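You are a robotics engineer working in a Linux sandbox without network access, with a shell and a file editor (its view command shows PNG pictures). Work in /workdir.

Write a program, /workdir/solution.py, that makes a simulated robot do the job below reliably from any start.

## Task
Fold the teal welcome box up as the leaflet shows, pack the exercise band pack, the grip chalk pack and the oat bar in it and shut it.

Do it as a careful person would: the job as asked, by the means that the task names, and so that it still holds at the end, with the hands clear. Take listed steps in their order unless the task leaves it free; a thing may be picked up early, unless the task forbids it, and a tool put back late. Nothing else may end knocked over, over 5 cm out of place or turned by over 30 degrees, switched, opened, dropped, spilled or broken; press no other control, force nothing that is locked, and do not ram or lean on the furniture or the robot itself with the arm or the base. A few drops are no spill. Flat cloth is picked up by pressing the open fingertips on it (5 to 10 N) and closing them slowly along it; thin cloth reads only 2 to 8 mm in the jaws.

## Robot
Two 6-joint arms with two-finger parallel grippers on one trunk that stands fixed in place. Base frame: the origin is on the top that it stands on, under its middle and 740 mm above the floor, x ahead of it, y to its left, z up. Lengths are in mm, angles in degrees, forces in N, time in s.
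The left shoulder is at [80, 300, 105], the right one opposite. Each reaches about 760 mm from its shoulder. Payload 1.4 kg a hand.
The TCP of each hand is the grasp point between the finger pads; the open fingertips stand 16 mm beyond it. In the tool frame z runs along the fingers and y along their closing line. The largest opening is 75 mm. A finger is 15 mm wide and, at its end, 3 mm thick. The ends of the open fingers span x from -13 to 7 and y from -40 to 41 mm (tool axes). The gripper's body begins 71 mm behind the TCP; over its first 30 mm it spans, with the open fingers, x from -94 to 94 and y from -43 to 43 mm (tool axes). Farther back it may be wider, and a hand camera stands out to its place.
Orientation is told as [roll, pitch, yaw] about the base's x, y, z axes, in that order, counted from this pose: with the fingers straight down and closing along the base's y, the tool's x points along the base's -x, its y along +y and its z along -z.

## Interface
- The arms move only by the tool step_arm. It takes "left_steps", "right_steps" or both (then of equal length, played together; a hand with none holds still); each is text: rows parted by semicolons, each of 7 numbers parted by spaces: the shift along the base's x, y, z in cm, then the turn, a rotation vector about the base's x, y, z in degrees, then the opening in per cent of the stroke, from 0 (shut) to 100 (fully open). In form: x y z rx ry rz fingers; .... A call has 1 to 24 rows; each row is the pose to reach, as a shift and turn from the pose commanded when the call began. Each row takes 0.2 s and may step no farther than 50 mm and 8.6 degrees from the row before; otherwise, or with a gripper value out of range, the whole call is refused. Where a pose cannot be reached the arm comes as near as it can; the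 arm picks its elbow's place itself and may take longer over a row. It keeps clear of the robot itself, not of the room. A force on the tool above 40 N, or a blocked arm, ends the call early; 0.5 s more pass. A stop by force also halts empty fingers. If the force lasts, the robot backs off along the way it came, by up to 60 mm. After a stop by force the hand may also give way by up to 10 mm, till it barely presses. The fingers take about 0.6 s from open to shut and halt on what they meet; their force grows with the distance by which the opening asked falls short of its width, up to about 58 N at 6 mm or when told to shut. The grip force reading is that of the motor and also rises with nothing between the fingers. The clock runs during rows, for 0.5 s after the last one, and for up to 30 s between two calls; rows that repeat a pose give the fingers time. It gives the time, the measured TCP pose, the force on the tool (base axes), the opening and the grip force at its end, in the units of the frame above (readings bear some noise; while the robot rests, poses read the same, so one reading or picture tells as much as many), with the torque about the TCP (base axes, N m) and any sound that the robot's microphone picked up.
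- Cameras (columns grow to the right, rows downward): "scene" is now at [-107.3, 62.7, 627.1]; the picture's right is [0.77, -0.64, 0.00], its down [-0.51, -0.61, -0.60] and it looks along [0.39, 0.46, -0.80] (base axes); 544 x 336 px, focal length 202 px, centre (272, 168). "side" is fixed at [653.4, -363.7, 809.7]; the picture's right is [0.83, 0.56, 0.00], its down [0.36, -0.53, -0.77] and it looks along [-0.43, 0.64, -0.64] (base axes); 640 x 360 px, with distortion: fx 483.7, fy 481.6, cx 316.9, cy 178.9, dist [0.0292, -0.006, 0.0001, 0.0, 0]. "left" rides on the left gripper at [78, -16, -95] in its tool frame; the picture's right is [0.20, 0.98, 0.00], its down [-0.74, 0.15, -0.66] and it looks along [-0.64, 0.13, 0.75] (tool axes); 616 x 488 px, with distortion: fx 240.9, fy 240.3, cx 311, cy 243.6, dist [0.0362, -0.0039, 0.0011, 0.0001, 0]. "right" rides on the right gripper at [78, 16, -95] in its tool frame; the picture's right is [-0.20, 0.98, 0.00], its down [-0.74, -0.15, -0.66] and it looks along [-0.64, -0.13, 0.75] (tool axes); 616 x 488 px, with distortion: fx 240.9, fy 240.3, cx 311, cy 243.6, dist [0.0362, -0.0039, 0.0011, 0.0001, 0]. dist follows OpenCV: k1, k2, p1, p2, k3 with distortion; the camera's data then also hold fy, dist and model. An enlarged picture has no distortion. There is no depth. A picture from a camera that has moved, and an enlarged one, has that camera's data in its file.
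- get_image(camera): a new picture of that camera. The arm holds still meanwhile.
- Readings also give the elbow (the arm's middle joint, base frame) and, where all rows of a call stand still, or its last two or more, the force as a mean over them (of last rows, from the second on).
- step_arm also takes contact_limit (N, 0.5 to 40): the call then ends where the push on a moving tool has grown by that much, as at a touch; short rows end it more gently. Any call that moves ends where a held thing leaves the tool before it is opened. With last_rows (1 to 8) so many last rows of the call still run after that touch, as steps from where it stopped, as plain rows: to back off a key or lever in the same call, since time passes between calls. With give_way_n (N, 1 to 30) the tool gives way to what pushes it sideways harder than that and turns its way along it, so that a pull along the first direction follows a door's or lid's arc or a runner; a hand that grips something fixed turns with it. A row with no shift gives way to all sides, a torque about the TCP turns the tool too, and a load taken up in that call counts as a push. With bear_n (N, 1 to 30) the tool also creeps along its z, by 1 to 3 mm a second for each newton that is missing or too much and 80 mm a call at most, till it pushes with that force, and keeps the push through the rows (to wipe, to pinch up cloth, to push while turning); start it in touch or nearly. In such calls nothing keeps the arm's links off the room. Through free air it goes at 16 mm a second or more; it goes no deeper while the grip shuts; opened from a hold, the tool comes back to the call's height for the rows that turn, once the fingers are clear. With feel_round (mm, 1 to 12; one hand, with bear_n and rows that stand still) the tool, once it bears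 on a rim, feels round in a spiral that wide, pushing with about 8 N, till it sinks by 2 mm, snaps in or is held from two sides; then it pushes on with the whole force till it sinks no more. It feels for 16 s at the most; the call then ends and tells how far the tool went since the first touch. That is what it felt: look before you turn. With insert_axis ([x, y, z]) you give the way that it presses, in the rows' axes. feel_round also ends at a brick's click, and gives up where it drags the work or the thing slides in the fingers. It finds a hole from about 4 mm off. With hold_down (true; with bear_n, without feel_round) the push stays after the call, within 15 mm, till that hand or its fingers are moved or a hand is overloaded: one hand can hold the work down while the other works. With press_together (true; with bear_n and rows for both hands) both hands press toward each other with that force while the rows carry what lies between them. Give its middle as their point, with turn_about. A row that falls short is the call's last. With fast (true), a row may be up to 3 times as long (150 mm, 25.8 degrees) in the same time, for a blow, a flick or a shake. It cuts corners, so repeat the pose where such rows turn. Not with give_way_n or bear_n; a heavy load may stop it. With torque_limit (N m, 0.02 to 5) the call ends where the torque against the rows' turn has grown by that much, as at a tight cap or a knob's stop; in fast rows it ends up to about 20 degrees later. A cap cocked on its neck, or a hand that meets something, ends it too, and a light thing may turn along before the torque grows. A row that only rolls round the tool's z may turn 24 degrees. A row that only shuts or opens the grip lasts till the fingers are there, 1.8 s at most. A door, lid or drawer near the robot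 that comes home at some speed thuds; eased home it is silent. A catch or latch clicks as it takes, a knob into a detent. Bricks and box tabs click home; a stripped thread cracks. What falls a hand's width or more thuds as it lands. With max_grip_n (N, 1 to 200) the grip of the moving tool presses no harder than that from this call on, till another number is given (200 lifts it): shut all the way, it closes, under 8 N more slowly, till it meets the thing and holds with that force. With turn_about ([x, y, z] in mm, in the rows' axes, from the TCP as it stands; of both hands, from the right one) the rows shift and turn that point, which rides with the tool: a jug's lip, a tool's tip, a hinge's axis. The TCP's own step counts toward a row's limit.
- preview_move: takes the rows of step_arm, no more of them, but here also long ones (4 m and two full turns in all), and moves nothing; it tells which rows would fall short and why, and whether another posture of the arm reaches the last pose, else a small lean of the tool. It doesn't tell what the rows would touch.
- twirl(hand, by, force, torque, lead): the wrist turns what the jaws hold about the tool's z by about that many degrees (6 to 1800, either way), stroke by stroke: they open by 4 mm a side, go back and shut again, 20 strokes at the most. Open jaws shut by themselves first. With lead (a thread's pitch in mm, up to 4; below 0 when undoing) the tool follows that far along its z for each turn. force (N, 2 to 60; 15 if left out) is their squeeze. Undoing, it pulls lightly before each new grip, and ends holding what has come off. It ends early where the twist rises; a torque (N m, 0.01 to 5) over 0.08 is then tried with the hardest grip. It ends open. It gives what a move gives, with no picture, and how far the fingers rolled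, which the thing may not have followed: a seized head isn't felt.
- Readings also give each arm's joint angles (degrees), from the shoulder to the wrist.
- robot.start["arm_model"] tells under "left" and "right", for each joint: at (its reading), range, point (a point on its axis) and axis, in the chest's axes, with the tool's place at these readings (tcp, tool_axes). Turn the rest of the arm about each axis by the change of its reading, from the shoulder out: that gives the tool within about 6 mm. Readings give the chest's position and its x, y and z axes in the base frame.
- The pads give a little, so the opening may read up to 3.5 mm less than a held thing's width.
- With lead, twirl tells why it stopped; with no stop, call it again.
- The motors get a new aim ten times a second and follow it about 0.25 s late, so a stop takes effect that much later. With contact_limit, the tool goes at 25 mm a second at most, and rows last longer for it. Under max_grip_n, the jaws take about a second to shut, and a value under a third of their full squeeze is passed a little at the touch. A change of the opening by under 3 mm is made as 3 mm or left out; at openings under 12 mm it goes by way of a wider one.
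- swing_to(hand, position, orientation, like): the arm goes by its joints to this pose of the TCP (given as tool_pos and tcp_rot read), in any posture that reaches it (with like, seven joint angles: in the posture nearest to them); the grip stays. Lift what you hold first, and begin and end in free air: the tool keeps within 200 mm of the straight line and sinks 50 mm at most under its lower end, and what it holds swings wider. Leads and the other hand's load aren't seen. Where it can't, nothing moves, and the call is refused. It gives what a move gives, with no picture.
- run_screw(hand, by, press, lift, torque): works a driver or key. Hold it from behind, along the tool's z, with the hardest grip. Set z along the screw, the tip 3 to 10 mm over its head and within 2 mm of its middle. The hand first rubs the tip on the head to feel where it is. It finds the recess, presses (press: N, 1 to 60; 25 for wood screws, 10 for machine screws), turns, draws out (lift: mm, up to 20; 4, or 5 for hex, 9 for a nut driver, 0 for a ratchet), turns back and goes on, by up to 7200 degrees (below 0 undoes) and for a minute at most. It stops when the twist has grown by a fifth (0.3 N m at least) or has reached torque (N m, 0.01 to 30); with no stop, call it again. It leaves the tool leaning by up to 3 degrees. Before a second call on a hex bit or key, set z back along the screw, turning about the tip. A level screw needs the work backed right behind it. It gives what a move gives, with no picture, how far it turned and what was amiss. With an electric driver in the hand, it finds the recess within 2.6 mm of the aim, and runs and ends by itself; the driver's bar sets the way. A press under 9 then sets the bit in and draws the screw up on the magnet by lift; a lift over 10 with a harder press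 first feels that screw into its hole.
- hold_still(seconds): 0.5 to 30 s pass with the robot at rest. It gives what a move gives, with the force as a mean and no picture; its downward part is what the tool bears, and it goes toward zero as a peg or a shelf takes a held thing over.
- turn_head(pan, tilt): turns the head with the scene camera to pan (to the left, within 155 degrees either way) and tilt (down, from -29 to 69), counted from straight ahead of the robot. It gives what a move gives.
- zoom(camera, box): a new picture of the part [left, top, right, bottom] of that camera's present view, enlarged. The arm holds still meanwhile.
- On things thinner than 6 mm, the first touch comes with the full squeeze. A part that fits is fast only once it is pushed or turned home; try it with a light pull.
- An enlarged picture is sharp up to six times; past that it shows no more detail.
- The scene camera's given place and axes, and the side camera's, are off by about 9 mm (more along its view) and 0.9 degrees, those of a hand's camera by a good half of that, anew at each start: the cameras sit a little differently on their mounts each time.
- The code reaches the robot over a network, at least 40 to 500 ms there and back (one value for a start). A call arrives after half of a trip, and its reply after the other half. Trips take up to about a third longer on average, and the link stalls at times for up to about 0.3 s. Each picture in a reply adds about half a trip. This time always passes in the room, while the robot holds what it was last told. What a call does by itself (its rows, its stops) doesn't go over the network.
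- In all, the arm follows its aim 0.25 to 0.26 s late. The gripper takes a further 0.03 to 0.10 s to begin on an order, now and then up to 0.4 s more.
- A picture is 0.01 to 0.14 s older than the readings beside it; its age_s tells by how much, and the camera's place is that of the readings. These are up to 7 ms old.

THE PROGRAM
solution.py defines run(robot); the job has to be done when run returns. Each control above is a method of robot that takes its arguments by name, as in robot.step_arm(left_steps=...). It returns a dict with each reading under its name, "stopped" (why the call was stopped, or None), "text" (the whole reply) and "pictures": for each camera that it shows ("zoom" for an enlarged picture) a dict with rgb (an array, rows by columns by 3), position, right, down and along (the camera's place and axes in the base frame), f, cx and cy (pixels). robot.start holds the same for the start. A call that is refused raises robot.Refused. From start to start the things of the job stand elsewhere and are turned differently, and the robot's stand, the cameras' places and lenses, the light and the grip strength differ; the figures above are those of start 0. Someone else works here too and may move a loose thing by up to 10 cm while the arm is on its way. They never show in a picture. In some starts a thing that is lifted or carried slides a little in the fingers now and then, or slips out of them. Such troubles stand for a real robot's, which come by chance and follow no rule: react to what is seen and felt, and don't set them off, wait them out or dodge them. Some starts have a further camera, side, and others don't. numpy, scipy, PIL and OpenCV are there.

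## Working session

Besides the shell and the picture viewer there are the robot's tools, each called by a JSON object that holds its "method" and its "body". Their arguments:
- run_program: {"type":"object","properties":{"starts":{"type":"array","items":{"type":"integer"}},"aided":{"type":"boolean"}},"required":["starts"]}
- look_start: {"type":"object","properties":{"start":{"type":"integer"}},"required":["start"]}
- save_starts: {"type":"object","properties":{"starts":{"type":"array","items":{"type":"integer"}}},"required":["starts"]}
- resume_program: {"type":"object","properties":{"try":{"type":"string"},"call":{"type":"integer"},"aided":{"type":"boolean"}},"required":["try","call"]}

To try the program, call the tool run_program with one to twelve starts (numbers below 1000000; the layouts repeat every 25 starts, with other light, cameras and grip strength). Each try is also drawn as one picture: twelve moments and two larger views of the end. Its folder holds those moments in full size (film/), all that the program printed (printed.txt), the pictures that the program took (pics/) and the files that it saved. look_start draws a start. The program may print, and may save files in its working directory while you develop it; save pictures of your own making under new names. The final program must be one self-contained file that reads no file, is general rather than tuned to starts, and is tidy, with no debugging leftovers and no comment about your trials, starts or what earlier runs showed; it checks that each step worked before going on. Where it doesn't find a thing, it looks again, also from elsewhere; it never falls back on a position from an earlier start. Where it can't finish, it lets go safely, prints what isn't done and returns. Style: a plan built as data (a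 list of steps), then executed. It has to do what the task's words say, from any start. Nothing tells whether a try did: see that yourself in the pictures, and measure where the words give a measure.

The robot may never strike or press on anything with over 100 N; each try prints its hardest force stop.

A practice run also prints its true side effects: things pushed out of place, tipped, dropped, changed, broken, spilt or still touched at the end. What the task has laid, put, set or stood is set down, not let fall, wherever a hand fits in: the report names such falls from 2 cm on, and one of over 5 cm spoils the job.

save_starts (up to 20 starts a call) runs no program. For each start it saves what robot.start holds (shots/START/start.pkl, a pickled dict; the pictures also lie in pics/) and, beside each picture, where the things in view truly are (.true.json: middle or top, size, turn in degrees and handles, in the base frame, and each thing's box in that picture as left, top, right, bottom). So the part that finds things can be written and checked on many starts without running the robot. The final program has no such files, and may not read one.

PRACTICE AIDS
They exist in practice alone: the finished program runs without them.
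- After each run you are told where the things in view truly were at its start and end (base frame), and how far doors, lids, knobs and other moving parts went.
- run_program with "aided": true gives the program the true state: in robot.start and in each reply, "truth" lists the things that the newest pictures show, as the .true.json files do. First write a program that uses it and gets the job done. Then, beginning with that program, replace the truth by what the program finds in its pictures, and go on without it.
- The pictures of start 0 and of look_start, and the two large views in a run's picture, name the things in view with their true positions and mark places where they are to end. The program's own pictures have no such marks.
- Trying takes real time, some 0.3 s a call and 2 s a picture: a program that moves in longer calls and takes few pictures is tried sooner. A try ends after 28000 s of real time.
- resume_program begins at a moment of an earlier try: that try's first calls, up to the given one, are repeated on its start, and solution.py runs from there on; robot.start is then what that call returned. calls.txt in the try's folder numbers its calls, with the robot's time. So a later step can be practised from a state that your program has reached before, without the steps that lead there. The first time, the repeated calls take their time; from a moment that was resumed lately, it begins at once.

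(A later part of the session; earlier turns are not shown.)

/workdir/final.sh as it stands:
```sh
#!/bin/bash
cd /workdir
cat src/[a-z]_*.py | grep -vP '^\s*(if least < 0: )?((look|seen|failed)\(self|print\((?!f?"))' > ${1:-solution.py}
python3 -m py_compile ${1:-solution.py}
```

```bash
cd /workdir && ./final.sh && rm -rf old/src_071 && cp -r src old/src_071 && cp solution.py old/final_071.py && grep -c "" solution.py && grep -n "look(\|seen(\|items(\|failed(" solution.py
```

```text
1993
145:        self.lens = {k: v for k, v in cam.items() if k != "rgb"}
296:        for h, arm in self.arms.items():
319:            for h, r in rows.items():
421:    for h, s in SIGN.items():
467:    for name, (_, _, _, outline) in PANELS.items():
480:OUTSIDE = {name: cv2.distanceTransform(1 - mask, cv2.DIST_L2, 5) / 2 for name, mask in MASKS.items()}
515:    for name, (R, t) in poses.items():
528:    for name, rim in RIMS.items():
679:    return [np.array([on_panel(name, folds, *p, 1.5) for p in panel[3]]) for name, panel in PANELS.items()]
763:        self.head = {k: v for k, v in robot.start["pictures"]["scene"].items() if k != "rgb"}
782:        self.head = {k: v for k, v in given.items() if k != "rgb"}
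791:        return dict(placed(given, *self.head_camera(given)), given={k: v for k, v in given.items() if k != "rgb"})
846:            for hand, (cam, found) in self.tips.items():
1072:        self.play(**{h: self.arms[h].line([(spot(p, 0, 10), axes[h]), (spot(p, 0, 1), axes[h], 0, -6 * EZ)], 8) for h, p in points.items()})
1075:            for h, p in points.items():
1263:        for hand, wall in walls.items():
1470:    for seen, patch in patches.items():
```

{"method": "run_program", "body": {"starts": [40,41,42,43,44,45,46,47,48,49,50,51], "aided": false}}

```text
start 40: the program ran to its end; ended at 1288 s after 562 calls; force stops 0; side effects: none; picture: runs/071_start40/film.png
truly, at the start (base frame, mm): teal welcome box middle [207.0, 192.0, 2.0], turned 106.0 degrees; exercise band pack middle [26.0, 548.0, 17.0], turned 102.0 degrees; teal welcome box inside top [203.0, 191.0, 3.0], turned 106.0 degrees; grip chalk pack middle [115.0, 560.0, 17.0], turned 98.0 degrees; oat bar middle [199.0, 572.0, 16.0], turned 95.0 degrees; teal welcome box front wall middle [286.0, 216.0, 2.0], turned to 0.0 degrees (shut 90.0, open 0.0); teal welcome box right front ear middle [255.0, 320.0, 2.0], turned to -0.0 degrees (shut 90.0, open 0.0); teal welcome box left front ear middle [316.0, 111.0, 2.0], turned to -0.0 degrees (shut 90.0, open 0.0); teal welcome box right outer wall middle [174.0, 305.0, 2.0], turned to -0.0 degrees (shut 90.0, open 0.0); teal welcome box right wall top middle [165.0, 336.0, 2.0], turned to 0.0 degrees (shut 90.0, open 0.0); teal welcome box right inner wall middle [156.0, 367.0, 2.0], turned to 0.0 degrees (shut 90.0, open 0.0); teal welcome box left outer wall middle [240.0, 80.0, 2.0], turned to -0.0 degrees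 (shut 90.0, open 0.0); teal welcome box left wall top middle [249.0, 49.0, 2.0], turned to 0.0 degrees (shut 90.0, open 0.0); teal welcome box back wall middle [127.0, 169.0, 2.0], turned to -0.0 degrees (shut 90.0, open 0.0); teal welcome box right back ear middle [98.0, 274.0, 2.0], turned to 0.0 degrees (shut 90.0, open 0.0); teal welcome box left inner wall middle [258.0, 18.0, 2.0], turned to 0.0 degrees (shut 90.0, open 0.0)
truly, at the end (base frame, mm): teal welcome box middle [252.0, -3.0, 2.0], turned -91.0 degrees; exercise band pack middle [254.0, 1.0, 12.0], turned -91.0 degrees; teal welcome box inside top [256.0, -3.0, 3.0], turned -91.0 degrees; grip chalk pack middle [252.0, 5.0, 29.0], turned -90.0 degrees; oat bar middle [252.0, 1.0, 45.0], turned -91.0 degrees; teal welcome box left wall top middle [252.0, 82.0, 60.0], turned to 87.9 degrees (shut 90.0, open 0.0); teal welcome box right wall top middle [251.0, -88.0, 60.0], turned to 89.6 degrees (shut 90.0, open 0.0); teal welcome box left outer wall middle [252.0, 85.0, 31.0], turned to 89.5 degrees (shut 90.0, open 0.0); teal welcome box right outer wall middle [251.0, -92.0, 31.0], turned to 89.5 degrees (shut 90.0, open 0.0); teal welcome box left front ear middle [222.0, 82.0, 29.0], turned to 89.5 degrees (shut 90.0, open 0.0); teal welcome box right front ear middle [220.0, -88.0, 29.0], turned to 89.8 degrees (shut 90.0, open 0.0); teal welcome box left inner wall middle [252.0, 78.0, 31.0], turned to 91.4 degrees (shut 90.0, open 0.0); teal welcome box left back ear middle [282.0, 82.0, 29.0], turned to 89.5 degrees (shut 90.0, open 0.0); teal welcome box right inner wall middle [251.0, -85.0, 31.0], turned to 89.6 degrees (shut 90.0, open 0.0); teal welcome box right back ear middle [281.0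, -89.0, 29.0], turned to 89.8 degrees (shut 90.0, open 0.0); teal welcome box left lid wing middle [253.0, 69.0, 37.0], turned to 103.2 degrees (shut 90.0, open 0.0)
truly, parts that move: teal welcome box front wall turns from 90 (shut) to 0 (open) degrees: 0 at the start, 0 to 140.2 on the way, 89.3 at the end; teal welcome box right front ear turns from 90 (shut) to 0 (open) degrees: -0 at the start, -7.8 to 157.2 on the way, 89.8 at the end; teal welcome box left front ear turns from 90 (shut) to 0 (open) degrees: -0 at the start, -7.8 to 156.1 on the way, 89.5 at the end; teal welcome box right outer wall turns from 90 (shut) to 0 (open) degrees: -0 at the start, -0 to 90.5 on the way, 89.5 at the end; teal welcome box right wall top turns from 90 (shut) to 0 (open) degrees: 0 at the start, 0 to 98.3 on the way, 89.6 at the end; teal welcome box right inner wall turns from 90 (shut) to 0 (open) degrees: 0 at the start, 0 to 108.2 on the way, 89.6 at the end; teal welcome box left outer wall turns from 90 (shut) to 0 (open) degrees: -0 at the start, -0.5 to 90.6 on the way, 89.5 at the end; teal welcome box left wall top turns from 90 (shut) to 0 (open) degrees: 0 at the start, 0 to 94.8 on the way, 87.9 at the end
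The box is folded, packed and shut.

start 41: the program ran to its end; ended at 1314 s after 568 calls; force stops 0; side effects: none; picture: runs/071_start41/film.png
truly, at the start (base frame, mm): teal welcome box middle [215.0, 245.0, 2.0], turned 84.0 degrees; exercise band pack middle [57.0, 518.0, 17.0], turned 107.0 degrees; teal welcome box inside top [211.0, 245.0, 3.0], turned 84.0 degrees; grip chalk pack middle [145.0, 538.0, 17.0], turned 103.0 degrees; oat bar middle [227.0, 557.0, 16.0], turned 100.0 degrees; teal welcome box right front ear middle [307.0, 344.0, 2.0], turned to -0.0 degrees (shut 90.0, open 0.0); teal welcome box front wall middle [297.0, 236.0, 2.0], turned to 0.0 degrees (shut 90.0, open 0.0); teal welcome box right outer wall middle [227.0, 361.0, 2.0], turned to -0.0 degrees (shut 90.0, open 0.0); teal welcome box right wall top middle [230.0, 394.0, 2.0], turned to 0.0 degrees (shut 90.0, open 0.0); teal welcome box left front ear middle [285.0, 128.0, 2.0], turned to -0.0 degrees (shut 90.0, open 0.0); teal welcome box right inner wall middle [233.0, 425.0, 2.0], turned to 0.0 degrees (shut 90.0, open 0.0); teal welcome box left outer wall middle [203.0, 128.0, 2.0], turned to -0.0 degrees (shut 90.0, open 0.0); teal welcome box right back ear middle [145.0, 361.0, 2.0], turned to 0.0 degrees (shut 90.0, open 0.0); teal welcome box back wall middle [132.0, 253.0, 2.0], turned to -0.0 degrees (shut 90.0, open 0.0); teal welcome box left wall top middle [200.0, 95.0, 2.0], turned to 0.0 degrees (shut 90.0, open 0.0); teal welcome box left inner wall middle [197.0, 64.0, 2.0], turned to 0.0 degrees (shut 90.0, open 0.0)
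truly, at the end (base frame, mm): teal welcome box middle [248.0, -1.0, 2.0], turned -89.0 degrees; exercise band pack middle [250.0, 4.0, 12.0], turned -89.0 degrees; teal welcome box inside top [252.0, -1.0, 3.0], turned -89.0 degrees; grip chalk pack middle [251.0, -1.0, 29.0], turned -89.0 degrees; oat bar middle [248.0, 2.0, 45.0], turned -89.0 degrees; welcome box board middle [149.0, 539.0, 4.0], turned 103.0 degrees; teal welcome box right wall top middle [249.0, -86.0, 60.0], turned to 88.1 degrees (shut 90.0, open 0.0); teal welcome box left wall top middle [247.0, 84.0, 60.0], turned to 88.3 degrees (shut 90.0, open 0.0); teal welcome box right outer wall middle [249.0, -89.0, 31.0], turned to 89.5 degrees (shut 90.0, open 0.0); teal welcome box left outer wall middle [247.0, 88.0, 31.0], turned to 89.5 degrees (shut 90.0, open 0.0); teal welcome box right front ear middle [218.0, -86.0, 29.0], turned to 89.5 degrees (shut 90.0, open 0.0); teal welcome box left front ear middle [216.0, 84.0, 29.0], turned to 89.5 degrees (shut 90.0, open 0.0); teal welcome box right back ear middle [279.0, -85.0, 29.0], turned to 89.6 degrees (shut 90.0, open 0.0); teal welcome box right inner wall middle [249.0, -82.0, 31.0], turned to 91.2 degrees (shut 90.0, open 0.0); teal welcome box left back ear middle [277.0, 85.0, 29.0], turned to 89.5 degrees (shut 90.0, open 0.0); teal welcome box left inner wall middle [247.0, 81.0, 31.0], turned to 91.0 degrees (shut 90.0, open 0.0)
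truly, parts that move: teal welcome box right front ear turns from 90 (shut) to 0 (open) degrees: -0 at the start, -6.8 to 156.7 on the way, 89.5 at the end; teal welcome box front wall turns from 90 (shut) to 0 (open) degrees: 0 at the start, 0 to 139.7 on the way, 89.3 at the end; teal welcome box right outer wall turns from 90 (shut) to 0 (open) degrees: -0 at the start, -0 to 90.5 on the way, 89.5 at the end; teal welcome box right wall top turns from 90 (shut) to 0 (open) degrees: 0 at the start, 0 to 98.2 on the way, 88.1 at the end; teal welcome box left front ear turns from 90 (shut) to 0 (open) degrees: -0 at the start, -6.8 to 156.7 on the way, 89.5 at the end; teal welcome box right inner wall turns from 90 (shut) to 0 (open) degrees: 0 at the start, 0 to 108.1 on the way, 91.2 at the end; teal welcome box left outer wall turns from 90 (shut) to 0 (open) degrees: -0 at the start, -0.5 to 90.6 on the way, 89.5 at the end; teal welcome box right back ear turns from 90 (shut) to 0 (open) degrees: 0 at the start, 0 to 158.9 on the way, 89.6 at the end
The box is folded, packed and shut.

start 42: the program ran to its end; ended at 1276 s after 538 calls; force stops 0; side effects: none; picture: runs/071_start42/film.png
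truly, at the start (base frame, mm): teal welcome box middle [196.0, 83.0, 2.0], turned 116.0 degrees; exercise band pack middle [29.0, 498.0, 17.0], turned 79.0 degrees; teal welcome box inside top [192.0, 82.0, 3.0], turned 116.0 degrees; grip chalk pack middle [116.0, 475.0, 17.0], turned 76.0 degrees; oat bar middle [198.0, 454.0, 16.0], turned 72.0 degrees; teal welcome box right front ear middle [221.0, 217.0, 2.0], turned to -0.0 degrees (shut 90.0, open 0.0); teal welcome box front wall middle [270.0, 120.0, 2.0], turned to 0.0 degrees (shut 90.0, open 0.0); teal welcome box left inner wall middle [277.0, -79.0, 2.0], turned to 0.0 degrees (shut 90.0, open 0.0); teal welcome box right outer wall middle [144.0, 189.0, 2.0], turned to -0.0 degrees (shut 90.0, open 0.0); teal welcome box right wall top middle [129.0, 218.0, 2.0], turned to 0.0 degrees (shut 90.0, open 0.0); teal welcome box left wall top middle [262.0, -51.0, 2.0], turned to 0.0 degrees (shut 90.0, open 0.0); teal welcome box left front ear middle [317.0, 22.0, 2.0], turned to -0.0 degrees (shut 90.0, open 0.0); teal welcome box right inner wall middle [115.0, 246.0, 2.0], turned to 0.0 degrees (shut 90.0, open 0.0); teal welcome box left outer wall middle [248.0, -22.0, 2.0], turned to -0.0 degrees (shut 90.0, open 0.0); welcome box board middle [121.0, 474.0, 4.0], turned 76.0 degrees; teal welcome box left back ear middle [171.0, -50.0, 2.0], turned to 0.0 degrees (shut 90.0, open 0.0)
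truly, at the end (base frame, mm): teal welcome box middle [253.0, -2.0, 2.0], turned -89.0 degrees; exercise band pack middle [255.0, -2.0, 12.0], turned -88.0 degrees; teal welcome box inside top [257.0, -2.0, 3.0], turned -89.0 degrees; grip chalk pack middle [256.0, 1.0, 29.0], turned -89.0 degrees; oat bar middle [258.0, 0.0, 45.0], turned -88.0 degrees; welcome box board middle [121.0, 474.0, 4.0], turned 76.0 degrees; teal welcome box right wall top middle [255.0, -87.0, 60.0], turned to 88.7 degrees (shut 90.0, open 0.0); teal welcome box right outer wall middle [255.0, -90.0, 31.0], turned to 89.5 degrees (shut 90.0, open 0.0); teal welcome box right front ear middle [225.0, -87.0, 29.0], turned to 89.5 degrees (shut 90.0, open 0.0); teal welcome box left wall top middle [251.0, 84.0, 60.0], turned to 87.3 degrees (shut 90.0, open 0.0); teal welcome box left outer wall middle [251.0, 87.0, 31.0], turned to 89.5 degrees (shut 90.0, open 0.0); teal welcome box right inner wall middle [255.0, -83.0, 31.0], turned to 90.6 degrees (shut 90.0, open 0.0); teal welcome box left front ear middle [220.0, 83.0, 29.0], turned to 89.5 degrees (shut 90.0, open 0.0); teal welcome box right back ear middle [285.0, -86.0, 29.0], turned to 89.7 degrees (shut 90.0, open 0.0); teal welcome box left inner wall middle [251.0, 80.0, 31.0], turned to 92.0 degrees (shut 90.0, open 0.0); teal welcome box left back ear middle [281.0, 84.0, 29.0], turned to 89.5 degrees (shut 90.0, open 0.0)
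truly, parts that move: teal welcome box right front ear turns from 90 (shut) to 0 (open) degrees: -0 at the start, -8 to 156.3 on the way, 89.5 at the end; teal welcome box front wall turns from 90 (shut) to 0 (open) degrees: 0 at the start, 0 to 140.3 on the way, 89.2 at the end; teal welcome box left inner wall turns from 90 (shut) to 0 (open) degrees: 0 at the start, 0 to 108.5 on the way, 92 at the end; teal welcome box right outer wall turns from 90 (shut) to 0 (open) degrees: -0 at the start, -0 to 90.6 on the way, 89.5 at the end; teal welcome box right wall top turns from 90 (shut) to 0 (open) degrees: 0 at the start, 0 to 98.2 on the way, 88.7 at the end; teal welcome box left wall top turns from 90 (shut) to 0 (open) degrees: 0 at the start, 0 to 92.3 on the way, 87.3 at the end; teal welcome box left front ear turns from 90 (shut) to 0 (open) degrees: -0 at the start, -8 to 157 on the way, 89.5 at the end; teal welcome box right inner wall turns from 90 (shut) to 0 (open) degrees: 0 at the start, 0 to 108.2 on the way, 90.6 at the end
The box is folded, packed and shut.

start 43: the program ran to its end; ended at 1430 s after 558 calls; force stops 0; side effects: none; picture: runs/071_start43/film.png
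truly, at the start (base frame, mm): teal welcome box middle [224.0, 242.0, 2.0], turned 76.0 degrees; exercise band pack middle [44.0, 579.0, 17.0], turned 88.0 degrees; teal welcome box inside top [220.0, 243.0, 3.0], turned 76.0 degrees; grip chalk pack middle [133.0, 569.0, 17.0], turned 84.0 degrees; oat bar middle [218.0, 560.0, 16.0], turned 81.0 degrees; teal welcome box right front ear middle [330.0, 328.0, 2.0], turned to -0.0 degrees (shut 90.0, open 0.0); teal welcome box front wall middle [305.0, 222.0, 2.0], turned to 0.0 degrees (shut 90.0, open 0.0); teal welcome box right outer wall middle [253.0, 356.0, 2.0], turned to -0.0 degrees (shut 90.0, open 0.0); teal welcome box right wall top middle [261.0, 388.0, 2.0], turned to 0.0 degrees (shut 90.0, open 0.0); teal welcome box right inner wall middle [268.0, 419.0, 2.0], turned to 0.0 degrees (shut 90.0, open 0.0); teal welcome box left front ear middle [277.0, 117.0, 2.0], turned to -0.0 degrees (shut 90.0, open 0.0); teal welcome box right back ear middle [171.0, 368.0, 2.0], turned to 0.0 degrees (shut 90.0, open 0.0); teal welcome box back wall middle [144.0, 263.0, 2.0], turned to -0.0 degrees (shut 90.0, open 0.0); teal welcome box left outer wall middle [196.0, 128.0, 2.0], turned to -0.0 degrees (shut 90.0, open 0.0); teal welcome box left wall top middle [188.0, 97.0, 2.0], turned to 0.0 degrees (shut 90.0, open 0.0); teal welcome box left back ear middle [119.0, 157.0, 2.0], turned to 0.0 degrees (shut 90.0, open 0.0)
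truly, at the end (base frame, mm): teal welcome box middle [252.0, -3.0, 2.0], turned -91.0 degrees; exercise band pack middle [253.0, -2.0, 12.0], turned -91.0 degrees; teal welcome box inside top [256.0, -3.0, 3.0], turned -91.0 degrees; grip chalk pack middle [255.0, -2.0, 29.0], turned -91.0 degrees; oat bar middle [254.0, -1.0, 45.0], turned -91.0 degrees; teal welcome box right wall top middle [251.0, -88.0, 60.0], turned to 89.2 degrees (shut 90.0, open 0.0); teal welcome box right outer wall middle [251.0, -91.0, 31.0], turned to 89.5 degrees (shut 90.0, open 0.0); teal welcome box left wall top middle [253.0, 83.0, 60.0], turned to 87.1 degrees (shut 90.0, open 0.0); teal welcome box left outer wall middle [253.0, 86.0, 31.0], turned to 89.5 degrees (shut 90.0, open 0.0); teal welcome box right front ear middle [220.0, -87.0, 30.0], turned to 89.5 degrees (shut 90.0, open 0.0); teal welcome box left front ear middle [222.0, 83.0, 30.0], turned to 89.5 degrees (shut 90.0, open 0.0); teal welcome box right back ear middle [280.0, -88.0, 29.0], turned to 89.5 degrees (shut 90.0, open 0.0); teal welcome box right inner wall middle [251.0, -84.0, 31.0], turned to 90.1 degrees (shut 90.0, open 0.0); teal welcome box left inner wall middle [253.0, 79.0, 31.0], turned to 92.2 degrees (shut 90.0, open 0.0); teal welcome box left back ear middle [282.0, 82.0, 29.0], turned to 89.5 degrees (shut 90.0, open 0.0); teal welcome box right lid wing middle [251.0, -76.0, 36.0], turned to 100.5 degrees (shut 90.0, open 0.0)
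truly, parts that move: teal welcome box right front ear turns from 90 (shut) to 0 (open) degrees: -0 at the start, -7.3 to 157.6 on the way, 89.5 at the end; teal welcome box front wall turns from 90 (shut) to 0 (open) degrees: 0 at the start, 0 to 140 on the way, 89.2 at the end; teal welcome box right outer wall turns from 90 (shut) to 0 (open) degrees: -0 at the start, -0 to 90.5 on the way, 89.5 at the end; teal welcome box right wall top turns from 90 (shut) to 0 (open) degrees: 0 at the start, 0 to 98.1 on the way, 89.2 at the end; teal welcome box right inner wall turns from 90 (shut) to 0 (open) degrees: 0 at the start, 0 to 106.7 on the way, 90.1 at the end; teal welcome box left front ear turns from 90 (shut) to 0 (open) degrees: -0 at the start, -7.3 to 155.1 on the way, 89.5 at the end; teal welcome box right back ear turns from 90 (shut) to 0 (open) degrees: 0 at the start, 0 to 159 on the way, 89.5 at the end; teal welcome box back wall turns from 90 (shut) to 0 (open) degrees: -0 at the start, -0.1 to 133.7 on the way, 91.2 at the end
The box is folded, packed and shut.

start 44: the program ran to its end; ended at 1494 s after 546 calls; force stops 0; side effects: none; picture: runs/071_start44/film.png
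truly, at the start (base frame, mm): teal welcome box middle [210.0, 212.0, 2.0], turned 116.0 degrees; exercise band pack middle [10.0, 587.0, 17.0], turned 85.0 degrees; teal welcome box inside top [206.0, 210.0, 3.0], turned 116.0 degrees; grip chalk pack middle [99.0, 573.0, 17.0], turned 81.0 degrees; oat bar middle [183.0, 560.0, 16.0], turned 78.0 degrees; teal welcome box front wall middle [284.0, 247.0, 2.0], turned to 0.0 degrees (shut 90.0, open 0.0); teal welcome box left front ear middle [330.0, 149.0, 2.0], turned to -0.0 degrees (shut 90.0, open 0.0); teal welcome box right front ear middle [236.0, 345.0, 2.0], turned to -0.0 degrees (shut 90.0, open 0.0); teal welcome box left outer wall middle [261.0, 106.0, 2.0], turned to -0.0 degrees (shut 90.0, open 0.0); teal welcome box right outer wall middle [159.0, 317.0, 2.0], turned to -0.0 degrees (shut 90.0, open 0.0); teal welcome box left wall top middle [275.0, 76.0, 2.0], turned to 0.0 degrees (shut 90.0, open 0.0); teal welcome box right wall top middle [145.0, 347.0, 2.0], turned to 0.0 degrees (shut 90.0, open 0.0); teal welcome box left inner wall middle [288.0, 48.0, 2.0], turned to 0.0 degrees (shut 90.0, open 0.0); teal welcome box right inner wall middle [131.0, 375.0, 2.0], turned to 0.0 degrees (shut 90.0, open 0.0); teal welcome box back wall middle [135.0, 176.0, 2.0], turned to -0.0 degrees (shut 90.0, open 0.0); teal welcome box left back ear middle [183.0, 78.0, 2.0], turned to 0.0 degrees (shut 90.0, open 0.0)
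truly, at the end (base frame, mm): teal welcome box middle [252.0, -3.0, 2.0], turned -89.0 degrees; exercise band pack middle [254.0, 4.0, 12.0], turned -89.0 degrees; teal welcome box inside top [256.0, -3.0, 3.0], turned -89.0 degrees; grip chalk pack middle [255.0, 2.0, 29.0], turned -89.0 degrees; oat bar middle [255.0, -2.0, 45.0], turned -89.0 degrees; teal welcome box right wall top middle [253.0, -88.0, 60.0], turned to 89.3 degrees (shut 90.0, open 0.0); teal welcome box right outer wall middle [253.0, -91.0, 31.0], turned to 89.5 degrees (shut 90.0, open 0.0); teal welcome box left wall top middle [251.0, 83.0, 60.0], turned to 88.3 degrees (shut 90.0, open 0.0); teal welcome box right front ear middle [222.0, -88.0, 29.0], turned to 89.7 degrees (shut 90.0, open 0.0); teal welcome box left outer wall middle [251.0, 86.0, 31.0], turned to 89.5 degrees (shut 90.0, open 0.0); teal welcome box right inner wall middle [253.0, -84.0, 31.0], turned to 89.9 degrees (shut 90.0, open 0.0); teal welcome box left front ear middle [220.0, 82.0, 29.0], turned to 89.5 degrees (shut 90.0, open 0.0); teal welcome box right back ear middle [283.0, -87.0, 29.0], turned to 89.7 degrees (shut 90.0, open 0.0); teal welcome box left inner wall middle [251.0, 79.0, 31.0], turned to 91.0 degrees (shut 90.0, open 0.0); teal welcome box left back ear middle [280.0, 83.0, 29.0], turned to 89.5 degrees (shut 90.0, open 0.0); teal welcome box right lid wing middle [254.0, -75.0, 37.0], turned to 103.2 degrees (shut 90.0, open 0.0)
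truly, parts that move: teal welcome box front wall turns from 90 (shut) to 0 (open) degrees: 0 at the start, 0 to 140.3 on the way, 89.3 at the end; teal welcome box left front ear turns from 90 (shut) to 0 (open) degrees: -0 at the start, -7.9 to 154.2 on the way, 89.5 at the end; teal welcome box right front ear turns from 90 (shut) to 0 (open) degrees: -0 at the start, -7.9 to 158.5 on the way, 89.7 at the end; teal welcome box left outer wall turns from 90 (shut) to 0 (open) degrees: -0 at the start, -0.5 to 90.5 on the way, 89.5 at the end; teal welcome box right outer wall turns from 90 (shut) to 0 (open) degrees: -0 at the start, -0 to 90.6 on the way, 89.5 at the end; teal welcome box left wall top turns from 90 (shut) to 0 (open) degrees: 0 at the start, -0.1 to 94.1 on the way, 88.3 at the end; teal welcome box right wall top turns from 90 (shut) to 0 (open) degrees: 0 at the start, 0 to 98.4 on the way, 89.3 at the end; teal welcome box left inner wall turns from 90 (shut) to 0 (open) degrees: 0 at the start, 0 to 108.4 on the way, 91 at the end
The box is folded, packed and shut.

start 45: the program ran to its end; ended at 1262 s after 572 calls; force stops 0; side effects: none; picture: runs/071_start45/film.png
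truly, at the start (base frame, mm): teal welcome box middle [200.0, 211.0, 2.0], turned 78.0 degrees; exercise band pack middle [36.0, 607.0, 17.0], turned 81.0 degrees; teal welcome box inside top [196.0, 211.0, 3.0], turned 78.0 degrees; grip chalk pack middle [123.0, 588.0, 17.0], turned 78.0 degrees; oat bar middle [206.0, 569.0, 16.0], turned 74.0 degrees; teal welcome box right front ear middle [303.0, 299.0, 2.0], turned to -0.0 degrees (shut 90.0, open 0.0); teal welcome box front wall middle [281.0, 193.0, 2.0], turned to 0.0 degrees (shut 90.0, open 0.0); teal welcome box right outer wall middle [225.0, 325.0, 2.0], turned to -0.0 degrees (shut 90.0, open 0.0); teal welcome box right wall top middle [232.0, 357.0, 2.0], turned to 0.0 degrees (shut 90.0, open 0.0); teal welcome box right inner wall middle [239.0, 388.0, 2.0], turned to 0.0 degrees (shut 90.0, open 0.0); teal welcome box left front ear middle [257.0, 87.0, 2.0], turned to -0.0 degrees (shut 90.0, open 0.0); teal welcome box right back ear middle [144.0, 334.0, 2.0], turned to 0.0 degrees (shut 90.0, open 0.0); teal welcome box back wall middle [119.0, 228.0, 2.0], turned to -0.0 degrees (shut 90.0, open 0.0); teal welcome box left outer wall middle [175.0, 96.0, 2.0], turned to -0.0 degrees (shut 90.0, open 0.0); teal welcome box left wall top middle [169.0, 64.0, 2.0], turned to 0.0 degrees (shut 90.0, open 0.0); teal welcome box right lid wing middle [60.0, 342.0, 2.0], turned to 0.0 degrees (shut 90.0, open 0.0)
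truly, at the end (base frame, mm): teal welcome box middle [251.0, -10.0, 2.0], turned -90.0 degrees; exercise band pack middle [252.0, 3.0, 12.0], turned -88.0 degrees; teal welcome box inside top [255.0, -10.0, 3.0], turned -90.0 degrees; grip chalk pack middle [256.0, 1.0, 29.0], turned -89.0 degrees; oat bar middle [258.0, -3.0, 45.0], turned -87.0 degrees; teal welcome box right wall top middle [251.0, -95.0, 60.0], turned to 89.7 degrees (shut 90.0, open 0.0); teal welcome box right outer wall middle [251.0, -99.0, 31.0], turned to 89.5 degrees (shut 90.0, open 0.0); teal welcome box right front ear middle [221.0, -95.0, 29.0], turned to 89.8 degrees (shut 90.0, open 0.0); teal welcome box right inner wall middle [251.0, -91.0, 31.0], turned to 89.6 degrees (shut 90.0, open 0.0); teal welcome box right back ear middle [281.0, -95.0, 29.0], turned to 90.0 degrees (shut 90.0, open 0.0); teal welcome box right lid wing middle [252.0, -84.0, 36.0], turned to 98.9 degrees (shut 90.0, open 0.0); teal welcome box left wall top middle [250.0, 75.0, 60.0], turned to 87.8 degrees (shut 90.0, open 0.0); teal welcome box left outer wall middle [250.0, 79.0, 31.0], turned to 89.5 degrees (shut 90.0, open 0.0); teal welcome box left front ear middle [219.0, 75.0, 29.0], turned to 89.5 degrees (shut 90.0, open 0.0); teal welcome box left inner wall middle [250.0, 71.0, 31.0], turned to 91.5 degrees (shut 90.0, open 0.0); teal welcome box left back ear middle [280.0, 75.0, 29.0], turned to 89.5 degrees (shut 90.0, open 0.0)
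truly, parts that move: teal welcome box right front ear turns from 90 (shut) to 0 (open) degrees: -0 at the start, -8.7 to 157.2 on the way, 89.8 at the end; teal welcome box front wall turns from 90 (shut) to 0 (open) degrees: 0 at the start, 0 to 140.6 on the way, 89.3 at the end; teal welcome box right outer wall turns from 90 (shut) to 0 (open) degrees: -0 at the start, -0.1 to 90.5 on the way, 89.5 at the end; teal welcome box right wall top turns from 90 (shut) to 0 (open) degrees: 0 at the start, 0 to 98.3 on the way, 89.7 at the end; teal welcome box right inner wall turns from 90 (shut) to 0 (open) degrees: 0 at the start, 0 to 106.7 on the way, 89.6 at the end; teal welcome box left front ear turns from 90 (shut) to 0 (open) degrees: -0 at the start, -8.7 to 156 on the way, 89.5 at the end; teal welcome box right back ear turns from 90 (shut) to 0 (open) degrees: 0 at the start, 0 to 161 on the way, 90 at the end; teal welcome box back wall turns from 90 (shut) to 0 (open) degrees: -0 at the start, -0 to 133.4 on the way, 91.1 at the end
The box is folded, packed and shut.

start 46: the program ran to its end; ended at 1457 s after 569 calls; force stops 0; side effects: none; picture: runs/071_start46/film.png
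truly, at the start (base frame, mm): teal welcome box middle [233.0, 217.0, 2.0], turned 74.0 degrees; exercise band pack middle [37.0, 510.0, 17.0], turned 103.0 degrees; teal welcome box inside top [229.0, 218.0, 3.0], turned 74.0 degrees; grip chalk pack middle [126.0, 525.0, 17.0], turned 99.0 degrees; oat bar middle [210.0, 538.0, 16.0], turned 96.0 degrees; teal welcome box right front ear middle [341.0, 299.0, 2.0], turned to -0.0 degrees (shut 90.0, open 0.0); teal welcome box front wall middle [313.0, 195.0, 2.0], turned to 0.0 degrees (shut 90.0, open 0.0); teal welcome box right outer wall middle [265.0, 330.0, 2.0], turned to -0.0 degrees (shut 90.0, open 0.0); teal welcome box right wall top middle [274.0, 361.0, 2.0], turned to 0.0 degrees (shut 90.0, open 0.0); teal welcome box right inner wall middle [283.0, 392.0, 2.0], turned to 0.0 degrees (shut 90.0, open 0.0); teal welcome box right back ear middle [184.0, 344.0, 2.0], turned to 0.0 degrees (shut 90.0, open 0.0); teal welcome box left front ear middle [282.0, 90.0, 2.0], turned to -0.0 degrees (shut 90.0, open 0.0); teal welcome box back wall middle [153.0, 240.0, 2.0], turned to -0.0 degrees (shut 90.0, open 0.0); teal welcome box left outer wall middle [201.0, 104.0, 2.0], turned to -0.0 degrees (shut 90.0, open 0.0); teal welcome box left wall top middle [192.0, 73.0, 2.0], turned to 0.0 degrees (shut 90.0, open 0.0); teal welcome box right lid wing middle [101.0, 357.0, 2.0], turned to 0.0 degrees (shut 90.0, open 0.0)
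truly, at the end (base frame, mm): teal welcome box middle [250.0, -3.0, 2.0], turned -90.0 degrees; exercise band pack middle [252.0, -3.0, 12.0], turned -90.0 degrees; teal welcome box inside top [254.0, -3.0, 3.0], turned -90.0 degrees; grip chalk pack middle [252.0, 0.0, 29.0], turned -91.0 degrees; oat bar middle [252.0, -1.0, 45.0], turned -91.0 degrees; welcome box board middle [131.0, 525.0, 4.0], turned 99.0 degrees; teal welcome box right wall top middle [249.0, -89.0, 60.0], turned to 88.9 degrees (shut 90.0, open 0.0); teal welcome box left wall top middle [250.0, 82.0, 60.0], turned to 88.1 degrees (shut 90.0, open 0.0); teal welcome box right outer wall middle [249.0, -92.0, 31.0], turned to 89.5 degrees (shut 90.0, open 0.0); teal welcome box left outer wall middle [250.0, 85.0, 31.0], turned to 89.5 degrees (shut 90.0, open 0.0); teal welcome box right front ear middle [218.0, -88.0, 29.0], turned to 89.5 degrees (shut 90.0, open 0.0); teal welcome box left front ear middle [219.0, 82.0, 29.0], turned to 89.5 degrees (shut 90.0, open 0.0); teal welcome box right back ear middle [279.0, -89.0, 29.0], turned to 89.6 degrees (shut 90.0, open 0.0); teal welcome box right inner wall middle [249.0, -85.0, 31.0], turned to 90.4 degrees (shut 90.0, open 0.0); teal welcome box left back ear middle [280.0, 82.0, 29.0], turned to 89.5 degrees (shut 90.0, open 0.0); teal welcome box left inner wall middle [250.0, 78.0, 31.0], turned to 91.2 degrees (shut 90.0, open 0.0)
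truly, parts that move: teal welcome box right front ear turns from 90 (shut) to 0 (open) degrees: -0 at the start, -8 to 156 on the way, 89.5 at the end; teal welcome box front wall turns from 90 (shut) to 0 (open) degrees: 0 at the start, 0 to 140.3 on the way, 89.2 at the end; teal welcome box right outer wall turns from 90 (shut) to 0 (open) degrees: -0 at the start, -0 to 90.5 on the way, 89.5 at the end; teal welcome box right wall top turns from 90 (shut) to 0 (open) degrees: 0 at the start, 0 to 98.2 on the way, 88.9 at the end; teal welcome box right inner wall turns from 90 (shut) to 0 (open) degrees: 0 at the start, 0 to 106.5 on the way, 90.4 at the end; teal welcome box right back ear turns from 90 (shut) to 0 (open) degrees: 0 at the start, 0 to 158.9 on the way, 89.6 at the end; teal welcome box left front ear turns from 90 (shut) to 0 (open) degrees: -0 at the start, -8 to 155.4 on the way, 89.5 at the end; teal welcome box back wall turns from 90 (shut) to 0 (open) degrees: -0 at the start, -0.1 to 134.1 on the way, 91.2 at the end
The box is folded, packed and shut.

start 47: the program ran to its end; ended at 1352 s after 566 calls; force stops 0; side effects: none; picture: runs/071_start47/film.png
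truly, at the start (base frame, mm): teal welcome box middle [249.0, 231.0, 2.0], turned 77.0 degrees; exercise band pack middle [18.0, 621.0, 17.0], turned 74.0 degrees; teal welcome box inside top [245.0, 232.0, 3.0], turned 77.0 degrees; grip chalk pack middle [103.0, 591.0, 17.0], turned 71.0 degrees; oat bar middle [183.0, 563.0, 16.0], turned 67.0 degrees; teal welcome box right front ear middle [353.0, 319.0, 2.0], turned to -0.0 degrees (shut 90.0, open 0.0); teal welcome box front wall middle [329.0, 213.0, 2.0], turned to -0.0 degrees (shut 90.0, open 0.0); teal welcome box right outer wall middle [275.0, 346.0, 2.0], turned to -0.0 degrees (shut 90.0, open 0.0); teal welcome box right wall top middle [282.0, 377.0, 2.0], turned to 0.0 degrees (shut 90.0, open 0.0); teal welcome box right inner wall middle [290.0, 408.0, 2.0], turned to 0.0 degrees (shut 90.0, open 0.0); teal welcome box left front ear middle [304.0, 107.0, 2.0], turned to -0.0 degrees (shut 90.0, open 0.0); teal welcome box right back ear middle [194.0, 355.0, 2.0], turned to 0.0 degrees (shut 90.0, open 0.0); teal welcome box back wall middle [168.0, 250.0, 2.0], turned to -0.0 degrees (shut 90.0, open 0.0); teal welcome box left outer wall middle [222.0, 117.0, 2.0], turned to -0.0 degrees (shut 90.0, open 0.0); teal welcome box left wall top middle [215.0, 85.0, 2.0], turned to 0.0 degrees (shut 90.0, open 0.0); teal welcome box left back ear middle [145.0, 144.0, 2.0], turned to 0.0 degrees (shut 90.0, open 0.0)
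truly, at the end (base frame, mm): teal welcome box middle [251.0, -3.0, 2.0], turned -90.0 degrees; exercise band pack middle [252.0, 0.0, 12.0], turned -91.0 degrees; teal welcome box inside top [255.0, -3.0, 3.0], turned -90.0 degrees; grip chalk pack middle [252.0, 0.0, 29.0], turned -90.0 degrees; oat bar middle [255.0, 1.0, 45.0], turned -89.0 degrees; teal welcome box right wall top middle [251.0, -89.0, 60.0], turned to 89.9 degrees (shut 90.0, open 0.0); teal welcome box right outer wall middle [251.0, -92.0, 31.0], turned to 89.5 degrees (shut 90.0, open 0.0); teal welcome box right front ear middle [220.0, -88.0, 29.0], turned to 89.5 degrees (shut 90.0, open 0.0); teal welcome box left wall top middle [251.0, 82.0, 60.0], turned to 87.6 degrees (shut 90.0, open 0.0); teal welcome box right inner wall middle [251.0, -85.0, 31.0], turned to 89.4 degrees (shut 90.0, open 0.0); teal welcome box left outer wall middle [251.0, 85.0, 31.0], turned to 89.5 degrees (shut 90.0, open 0.0); teal welcome box right back ear middle [281.0, -89.0, 29.0], turned to 89.6 degrees (shut 90.0, open 0.0); teal welcome box left front ear middle [221.0, 82.0, 29.0], turned to 89.5 degrees (shut 90.0, open 0.0); teal welcome box left inner wall middle [251.0, 78.0, 31.0], turned to 91.7 degrees (shut 90.0, open 0.0); teal welcome box right lid wing middle [252.0, -76.0, 36.0], turned to 101.7 degrees (shut 90.0, open 0.0); teal welcome box left back ear middle [281.0, 82.0, 29.0], turned to 89.5 degrees (shut 90.0, open 0.0)
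truly, parts that move: teal welcome box right front ear turns from 90 (shut) to 0 (open) degrees: -0 at the start, -7.3 to 157.9 on the way, 89.5 at the end; teal welcome box front wall turns from 90 (shut) to 0 (open) degrees: -0 at the start, -0 to 140 on the way, 89.3 at the end; teal welcome box right outer wall turns from 90 (shut) to 0 (open) degrees: -0 at the start, -0.1 to 90.5 on the way, 89.5 at the end; teal welcome box right wall top turns from 90 (shut) to 0 (open) degrees: 0 at the start, 0 to 98.7 on the way, 89.9 at the end; teal welcome box right inner wall turns from 90 (shut) to 0 (open) degrees: 0 at the start, 0 to 103.9 on the way, 89.4 at the end; teal welcome box left front ear turns from 90 (shut) to 0 (open) degrees: -0 at the start, -7.3 to 157.9 on the way, 89.5 at the end; teal welcome box right back ear turns from 90 (shut) to 0 (open) degrees: 0 at the start, 0 to 160.1 on the way, 89.6 at the end; teal welcome box back wall turns from 90 (shut) to 0 (open) degrees: -0 at the start, -0 to 133.3 on the way, 91 at the end
The box is folded, packed and shut.

start 48: the program ran to its end; ended at 1474 s after 611 calls; force stops 0; side effects: none; picture: runs/071_start48/film.png
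truly, at the start (base frame, mm): teal welcome box middle [213.0, 221.0, 2.0], turned 84.0 degrees; exercise band pack middle [46.0, 562.0, 17.0], turned 98.0 degrees; teal welcome box inside top [209.0, 222.0, 3.0], turned 84.0 degrees; grip chalk pack middle [136.0, 569.0, 17.0], turned 95.0 degrees; oat bar middle [221.0, 575.0, 16.0], turned 91.0 degrees; teal welcome box right front ear middle [305.0, 321.0, 2.0], turned to -0.0 degrees (shut 90.0, open 0.0); teal welcome box front wall middle [295.0, 213.0, 2.0], turned to 0.0 degrees (shut 90.0, open 0.0); teal welcome box right outer wall middle [225.0, 338.0, 2.0], turned to -0.0 degrees (shut 90.0, open 0.0); teal welcome box right wall top middle [228.0, 370.0, 2.0], turned to 0.0 degrees (shut 90.0, open 0.0); teal welcome box right inner wall middle [231.0, 402.0, 2.0], turned to 0.0 degrees (shut 90.0, open 0.0); teal welcome box left front ear middle [283.0, 105.0, 2.0], turned to -0.0 degrees (shut 90.0, open 0.0); teal welcome box right back ear middle [143.0, 338.0, 2.0], turned to 0.0 degrees (shut 90.0, open 0.0); teal welcome box left outer wall middle [201.0, 104.0, 2.0], turned to -0.0 degrees (shut 90.0, open 0.0); teal welcome box back wall middle [130.0, 230.0, 2.0], turned to -0.0 degrees (shut 90.0, open 0.0); teal welcome box left wall top middle [197.0, 72.0, 2.0], turned to 0.0 degrees (shut 90.0, open 0.0); teal welcome box left inner wall middle [194.0, 41.0, 2.0], turned to 0.0 degrees (shut 90.0, open 0.0)
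truly, at the end (base frame, mm): teal welcome box middle [243.0, -11.0, 2.0], turned -91.0 degrees; exercise band pack middle [244.0, -2.0, 12.0], turned -91.0 degrees; teal welcome box inside top [247.0, -11.0, 3.0], turned -91.0 degrees; grip chalk pack middle [248.0, -8.0, 29.0], turned -86.0 degrees; oat bar middle [241.0, -5.0, 45.0], turned -72.0 degrees; teal welcome box right wall top middle [242.0, -96.0, 60.0], turned to 89.8 degrees (shut 90.0, open 0.0); teal welcome box right outer wall middle [242.0, -99.0, 31.0], turned to 89.5 degrees (shut 90.0, open 0.0); teal welcome box right front ear middle [211.0, -95.0, 29.0], turned to 89.5 degrees (shut 90.0, open 0.0); teal welcome box right back ear middle [272.0, -96.0, 29.0], turned to 89.5 degrees (shut 90.0, open 0.0); teal welcome box right inner wall middle [242.0, -92.0, 31.0], turned to 89.5 degrees (shut 90.0, open 0.0); teal welcome box right lid wing middle [243.0, -84.0, 36.0], turned to 99.4 degrees (shut 90.0, open 0.0); teal welcome box left wall top middle [244.0, 75.0, 60.0], turned to 87.5 degrees (shut 90.0, open 0.0); teal welcome box left outer wall middle [244.0, 78.0, 31.0], turned to 89.5 degrees (shut 90.0, open 0.0); welcome box board middle [141.0, 569.0, 4.0], turned 94.0 degrees; teal welcome box left front ear middle [213.0, 75.0, 29.0], turned to 89.5 degrees (shut 90.0, open 0.0); teal welcome box left back ear middle [274.0, 74.0, 29.0], turned to 89.5 degrees (shut 90.0, open 0.0)
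truly, parts that move: teal welcome box right front ear turns from 90 (shut) to 0 (open) degrees: -0 at the start, -7.9 to 157.1 on the way, 89.5 at the end; teal welcome box front wall turns from 90 (shut) to 0 (open) degrees: 0 at the start, 0 to 140.3 on the way, 89.2 at the end; teal welcome box right outer wall turns from 90 (shut) to 0 (open) degrees: -0 at the start, -0 to 90.5 on the way, 89.5 at the end; teal welcome box right wall top turns from 90 (shut) to 0 (open) degrees: 0 at the start, 0 to 98.2 on the way, 89.8 at the end; teal welcome box right inner wall turns from 90 (shut) to 0 (open) degrees: 0 at the start, 0 to 106.3 on the way, 89.5 at the end; teal welcome box left front ear turns from 90 (shut) to 0 (open) degrees: -0 at the start, -7.9 to 157.9 on the way, 89.5 at the end; teal welcome box right back ear turns from 90 (shut) to 0 (open) degrees: 0 at the start, 0 to 158 on the way, 89.5 at the end; teal welcome box left outer wall turns from 90 (shut) to 0 (open) degrees: -0 at the start, -0.7 to 90.6 on the way, 89.5 at the end
Could not pack the grip chalk pack: the grip chalk pack is not in the jaws.
Could not pack the grip chalk pack: the left arm does not reach [ 176. -112.   84.].
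Could not pack the grip chalk pack: the grip chalk pack is not in the jaws.
The box is folded, packed and shut.

start 49: the program ran to its end; ended at 1333 s after 569 calls; force stops 0; side effects: none; picture: runs/071_start49/film.png
truly, at the start (base frame, mm): teal welcome box middle [213.0, 224.0, 2.0], turned 107.0 degrees; exercise band pack middle [8.0, 506.0, 17.0], turned 107.0 degrees; teal welcome box inside top [209.0, 223.0, 3.0], turned 107.0 degrees; grip chalk pack middle [96.0, 527.0, 17.0], turned 103.0 degrees; oat bar middle [178.0, 546.0, 16.0], turned 100.0 degrees; teal welcome box front wall middle [292.0, 247.0, 2.0], turned to 0.0 degrees (shut 90.0, open 0.0); teal welcome box right front ear middle [260.0, 351.0, 2.0], turned to -0.0 degrees (shut 90.0, open 0.0); teal welcome box left front ear middle [322.0, 143.0, 2.0], turned to -0.0 degrees (shut 90.0, open 0.0); teal welcome box right outer wall middle [179.0, 336.0, 2.0], turned to -0.0 degrees (shut 90.0, open 0.0); teal welcome box left outer wall middle [246.0, 111.0, 2.0], turned to -0.0 degrees (shut 90.0, open 0.0); teal welcome box right wall top middle [170.0, 367.0, 2.0], turned to 0.0 degrees (shut 90.0, open 0.0); teal welcome box left wall top middle [255.0, 80.0, 2.0], turned to 0.0 degrees (shut 90.0, open 0.0); teal welcome box right inner wall middle [161.0, 398.0, 2.0], turned to 0.0 degrees (shut 90.0, open 0.0); teal welcome box left inner wall middle [264.0, 50.0, 2.0], turned to 0.0 degrees (shut 90.0, open 0.0); teal welcome box back wall middle [133.0, 200.0, 2.0], turned to -0.0 degrees (shut 90.0, open 0.0); teal welcome box right back ear middle [104.0, 305.0, 2.0], turned to 0.0 degrees (shut 90.0, open 0.0)
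truly, at the end (base frame, mm): teal welcome box middle [248.0, -6.0, 2.0], turned -91.0 degrees; exercise band pack middle [253.0, -7.0, 12.0], turned -91.0 degrees; teal welcome box inside top [252.0, -6.0, 3.0], turned -91.0 degrees; grip chalk pack middle [254.0, -7.0, 29.0], turned -91.0 degrees; oat bar middle [251.0, -6.0, 45.0], turned -91.0 degrees; welcome box board middle [100.0, 528.0, 4.0], turned 103.0 degrees; teal welcome box right wall top middle [246.0, -91.0, 60.0], turned to 88.9 degrees (shut 90.0, open 0.0); teal welcome box right outer wall middle [246.0, -94.0, 31.0], turned to 89.5 degrees (shut 90.0, open 0.0); teal welcome box left wall top middle [250.0, 80.0, 60.0], turned to 87.6 degrees (shut 90.0, open 0.0); teal welcome box left outer wall middle [250.0, 83.0, 31.0], turned to 89.5 degrees (shut 90.0, open 0.0); teal welcome box right front ear middle [216.0, -90.0, 29.0], turned to 89.5 degrees (shut 90.0, open 0.0); teal welcome box right back ear middle [276.0, -91.0, 29.0], turned to 89.5 degrees (shut 90.0, open 0.0); teal welcome box right inner wall middle [247.0, -87.0, 31.0], turned to 90.4 degrees (shut 90.0, open 0.0); teal welcome box left front ear middle [219.0, 80.0, 29.0], turned to 89.5 degrees (shut 90.0, open 0.0); teal welcome box left inner wall middle [250.0, 76.0, 31.0], turned to 91.6 degrees (shut 90.0, open 0.0); teal welcome box left back ear middle [280.0, 79.0, 29.0], turned to 89.5 degrees (shut 90.0, open 0.0)
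truly, parts that move: teal welcome box front wall turns from 90 (shut) to 0 (open) degrees: 0 at the start, 0 to 140.5 on the way, 89.4 at the end; teal welcome box right front ear turns from 90 (shut) to 0 (open) degrees: -0 at the start, -8.3 to 158.3 on the way, 89.5 at the end; teal welcome box left front ear turns from 90 (shut) to 0 (open) degrees: -0 at the start, -8.3 to 157.9 on the way, 89.5 at the end; teal welcome box right outer wall turns from 90 (shut) to 0 (open) degrees: -0 at the start, -0 to 90.6 on the way, 89.5 at the end; teal welcome box left outer wall turns from 90 (shut) to 0 (open) degrees: -0 at the start, -0.7 to 90.6 on the way, 89.5 at the end; teal welcome box right wall top turns from 90 (shut) to 0 (open) degrees: 0 at the start, 0 to 98.3 on the way, 88.9 at the end; teal welcome box left wall top turns from 90 (shut) to 0 (open) degrees: 0 at the start, 0 to 91.7 on the way, 87.6 at the end; teal welcome box right inner wall turns from 90 (shut) to 0 (open) degrees: 0 at the start, 0 to 106.9 on the way, 90.4 at the end
The box is folded, packed and shut.

start 50: the program ran to its end; ended at 1299 s after 561 calls; force stops 0; side effects: none; picture: runs/071_start50/film.png
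truly, at the start (base frame, mm): teal welcome box middle [217.0, 220.0, 2.0], turned 87.0 degrees; exercise band pack middle [54.0, 572.0, 17.0], turned 91.0 degrees; teal welcome box inside top [213.0, 220.0, 3.0], turned 87.0 degrees; grip chalk pack middle [143.0, 567.0, 17.0], turned 87.0 degrees; oat bar middle [228.0, 563.0, 16.0], turned 84.0 degrees; teal welcome box right front ear middle [304.0, 323.0, 2.0], turned to -0.0 degrees (shut 90.0, open 0.0); teal welcome box front wall middle [299.0, 215.0, 2.0], turned to 0.0 degrees (shut 90.0, open 0.0); teal welcome box right outer wall middle [223.0, 337.0, 2.0], turned to -0.0 degrees (shut 90.0, open 0.0); teal welcome box right wall top middle [225.0, 369.0, 2.0], turned to 0.0 degrees (shut 90.0, open 0.0); teal welcome box right inner wall middle [227.0, 401.0, 2.0], turned to 0.0 degrees (shut 90.0, open 0.0); teal welcome box left front ear middle [292.0, 106.0, 2.0], turned to -0.0 degrees (shut 90.0, open 0.0); teal welcome box right back ear middle [141.0, 333.0, 2.0], turned to 0.0 degrees (shut 90.0, open 0.0); teal welcome box left outer wall middle [210.0, 102.0, 2.0], turned to -0.0 degrees (shut 90.0, open 0.0); teal welcome box back wall middle [133.0, 225.0, 2.0], turned to -0.0 degrees (shut 90.0, open 0.0); teal welcome box left wall top middle [208.0, 70.0, 2.0], turned to 0.0 degrees (shut 90.0, open 0.0); teal welcome box left inner wall middle [206.0, 38.0, 2.0], turned to 0.0 degrees (shut 90.0, open 0.0)
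truly, at the end (base frame, mm): teal welcome box middle [249.0, -3.0, 2.0], turned -90.0 degrees; exercise band pack middle [249.0, 4.0, 12.0], turned -90.0 degrees; teal welcome box inside top [253.0, -3.0, 3.0], turned -90.0 degrees; grip chalk pack middle [251.0, 1.0, 29.0], turned -89.0 degrees; oat bar middle [250.0, 4.0, 45.0], turned -90.0 degrees; teal welcome box right wall top middle [249.0, -89.0, 60.0], turned to 89.2 degrees (shut 90.0, open 0.0); teal welcome box right outer wall middle [249.0, -92.0, 31.0], turned to 89.5 degrees (shut 90.0, open 0.0); teal welcome box right front ear middle [219.0, -89.0, 29.0], turned to 89.6 degrees (shut 90.0, open 0.0); teal welcome box left wall top middle [249.0, 82.0, 60.0], turned to 86.4 degrees (shut 90.0, open 0.0); teal welcome box left outer wall middle [249.0, 85.0, 31.0], turned to 89.5 degrees (shut 90.0, open 0.0); teal welcome box right inner wall middle [249.0, -85.0, 31.0], turned to 90.1 degrees (shut 90.0, open 0.0); teal welcome box right back ear middle [279.0, -88.0, 29.0], turned to 89.5 degrees (shut 90.0, open 0.0); welcome box board middle [149.0, 567.0, 4.0], turned 87.0 degrees; teal welcome box left front ear middle [218.0, 82.0, 29.0], turned to 89.5 degrees (shut 90.0, open 0.0); teal welcome box left inner wall middle [249.0, 78.0, 31.0], turned to 92.9 degrees (shut 90.0, open 0.0); teal welcome box left back ear middle [279.0, 82.0, 29.0], turned to 89.5 degrees (shut 90.0, open 0.0)
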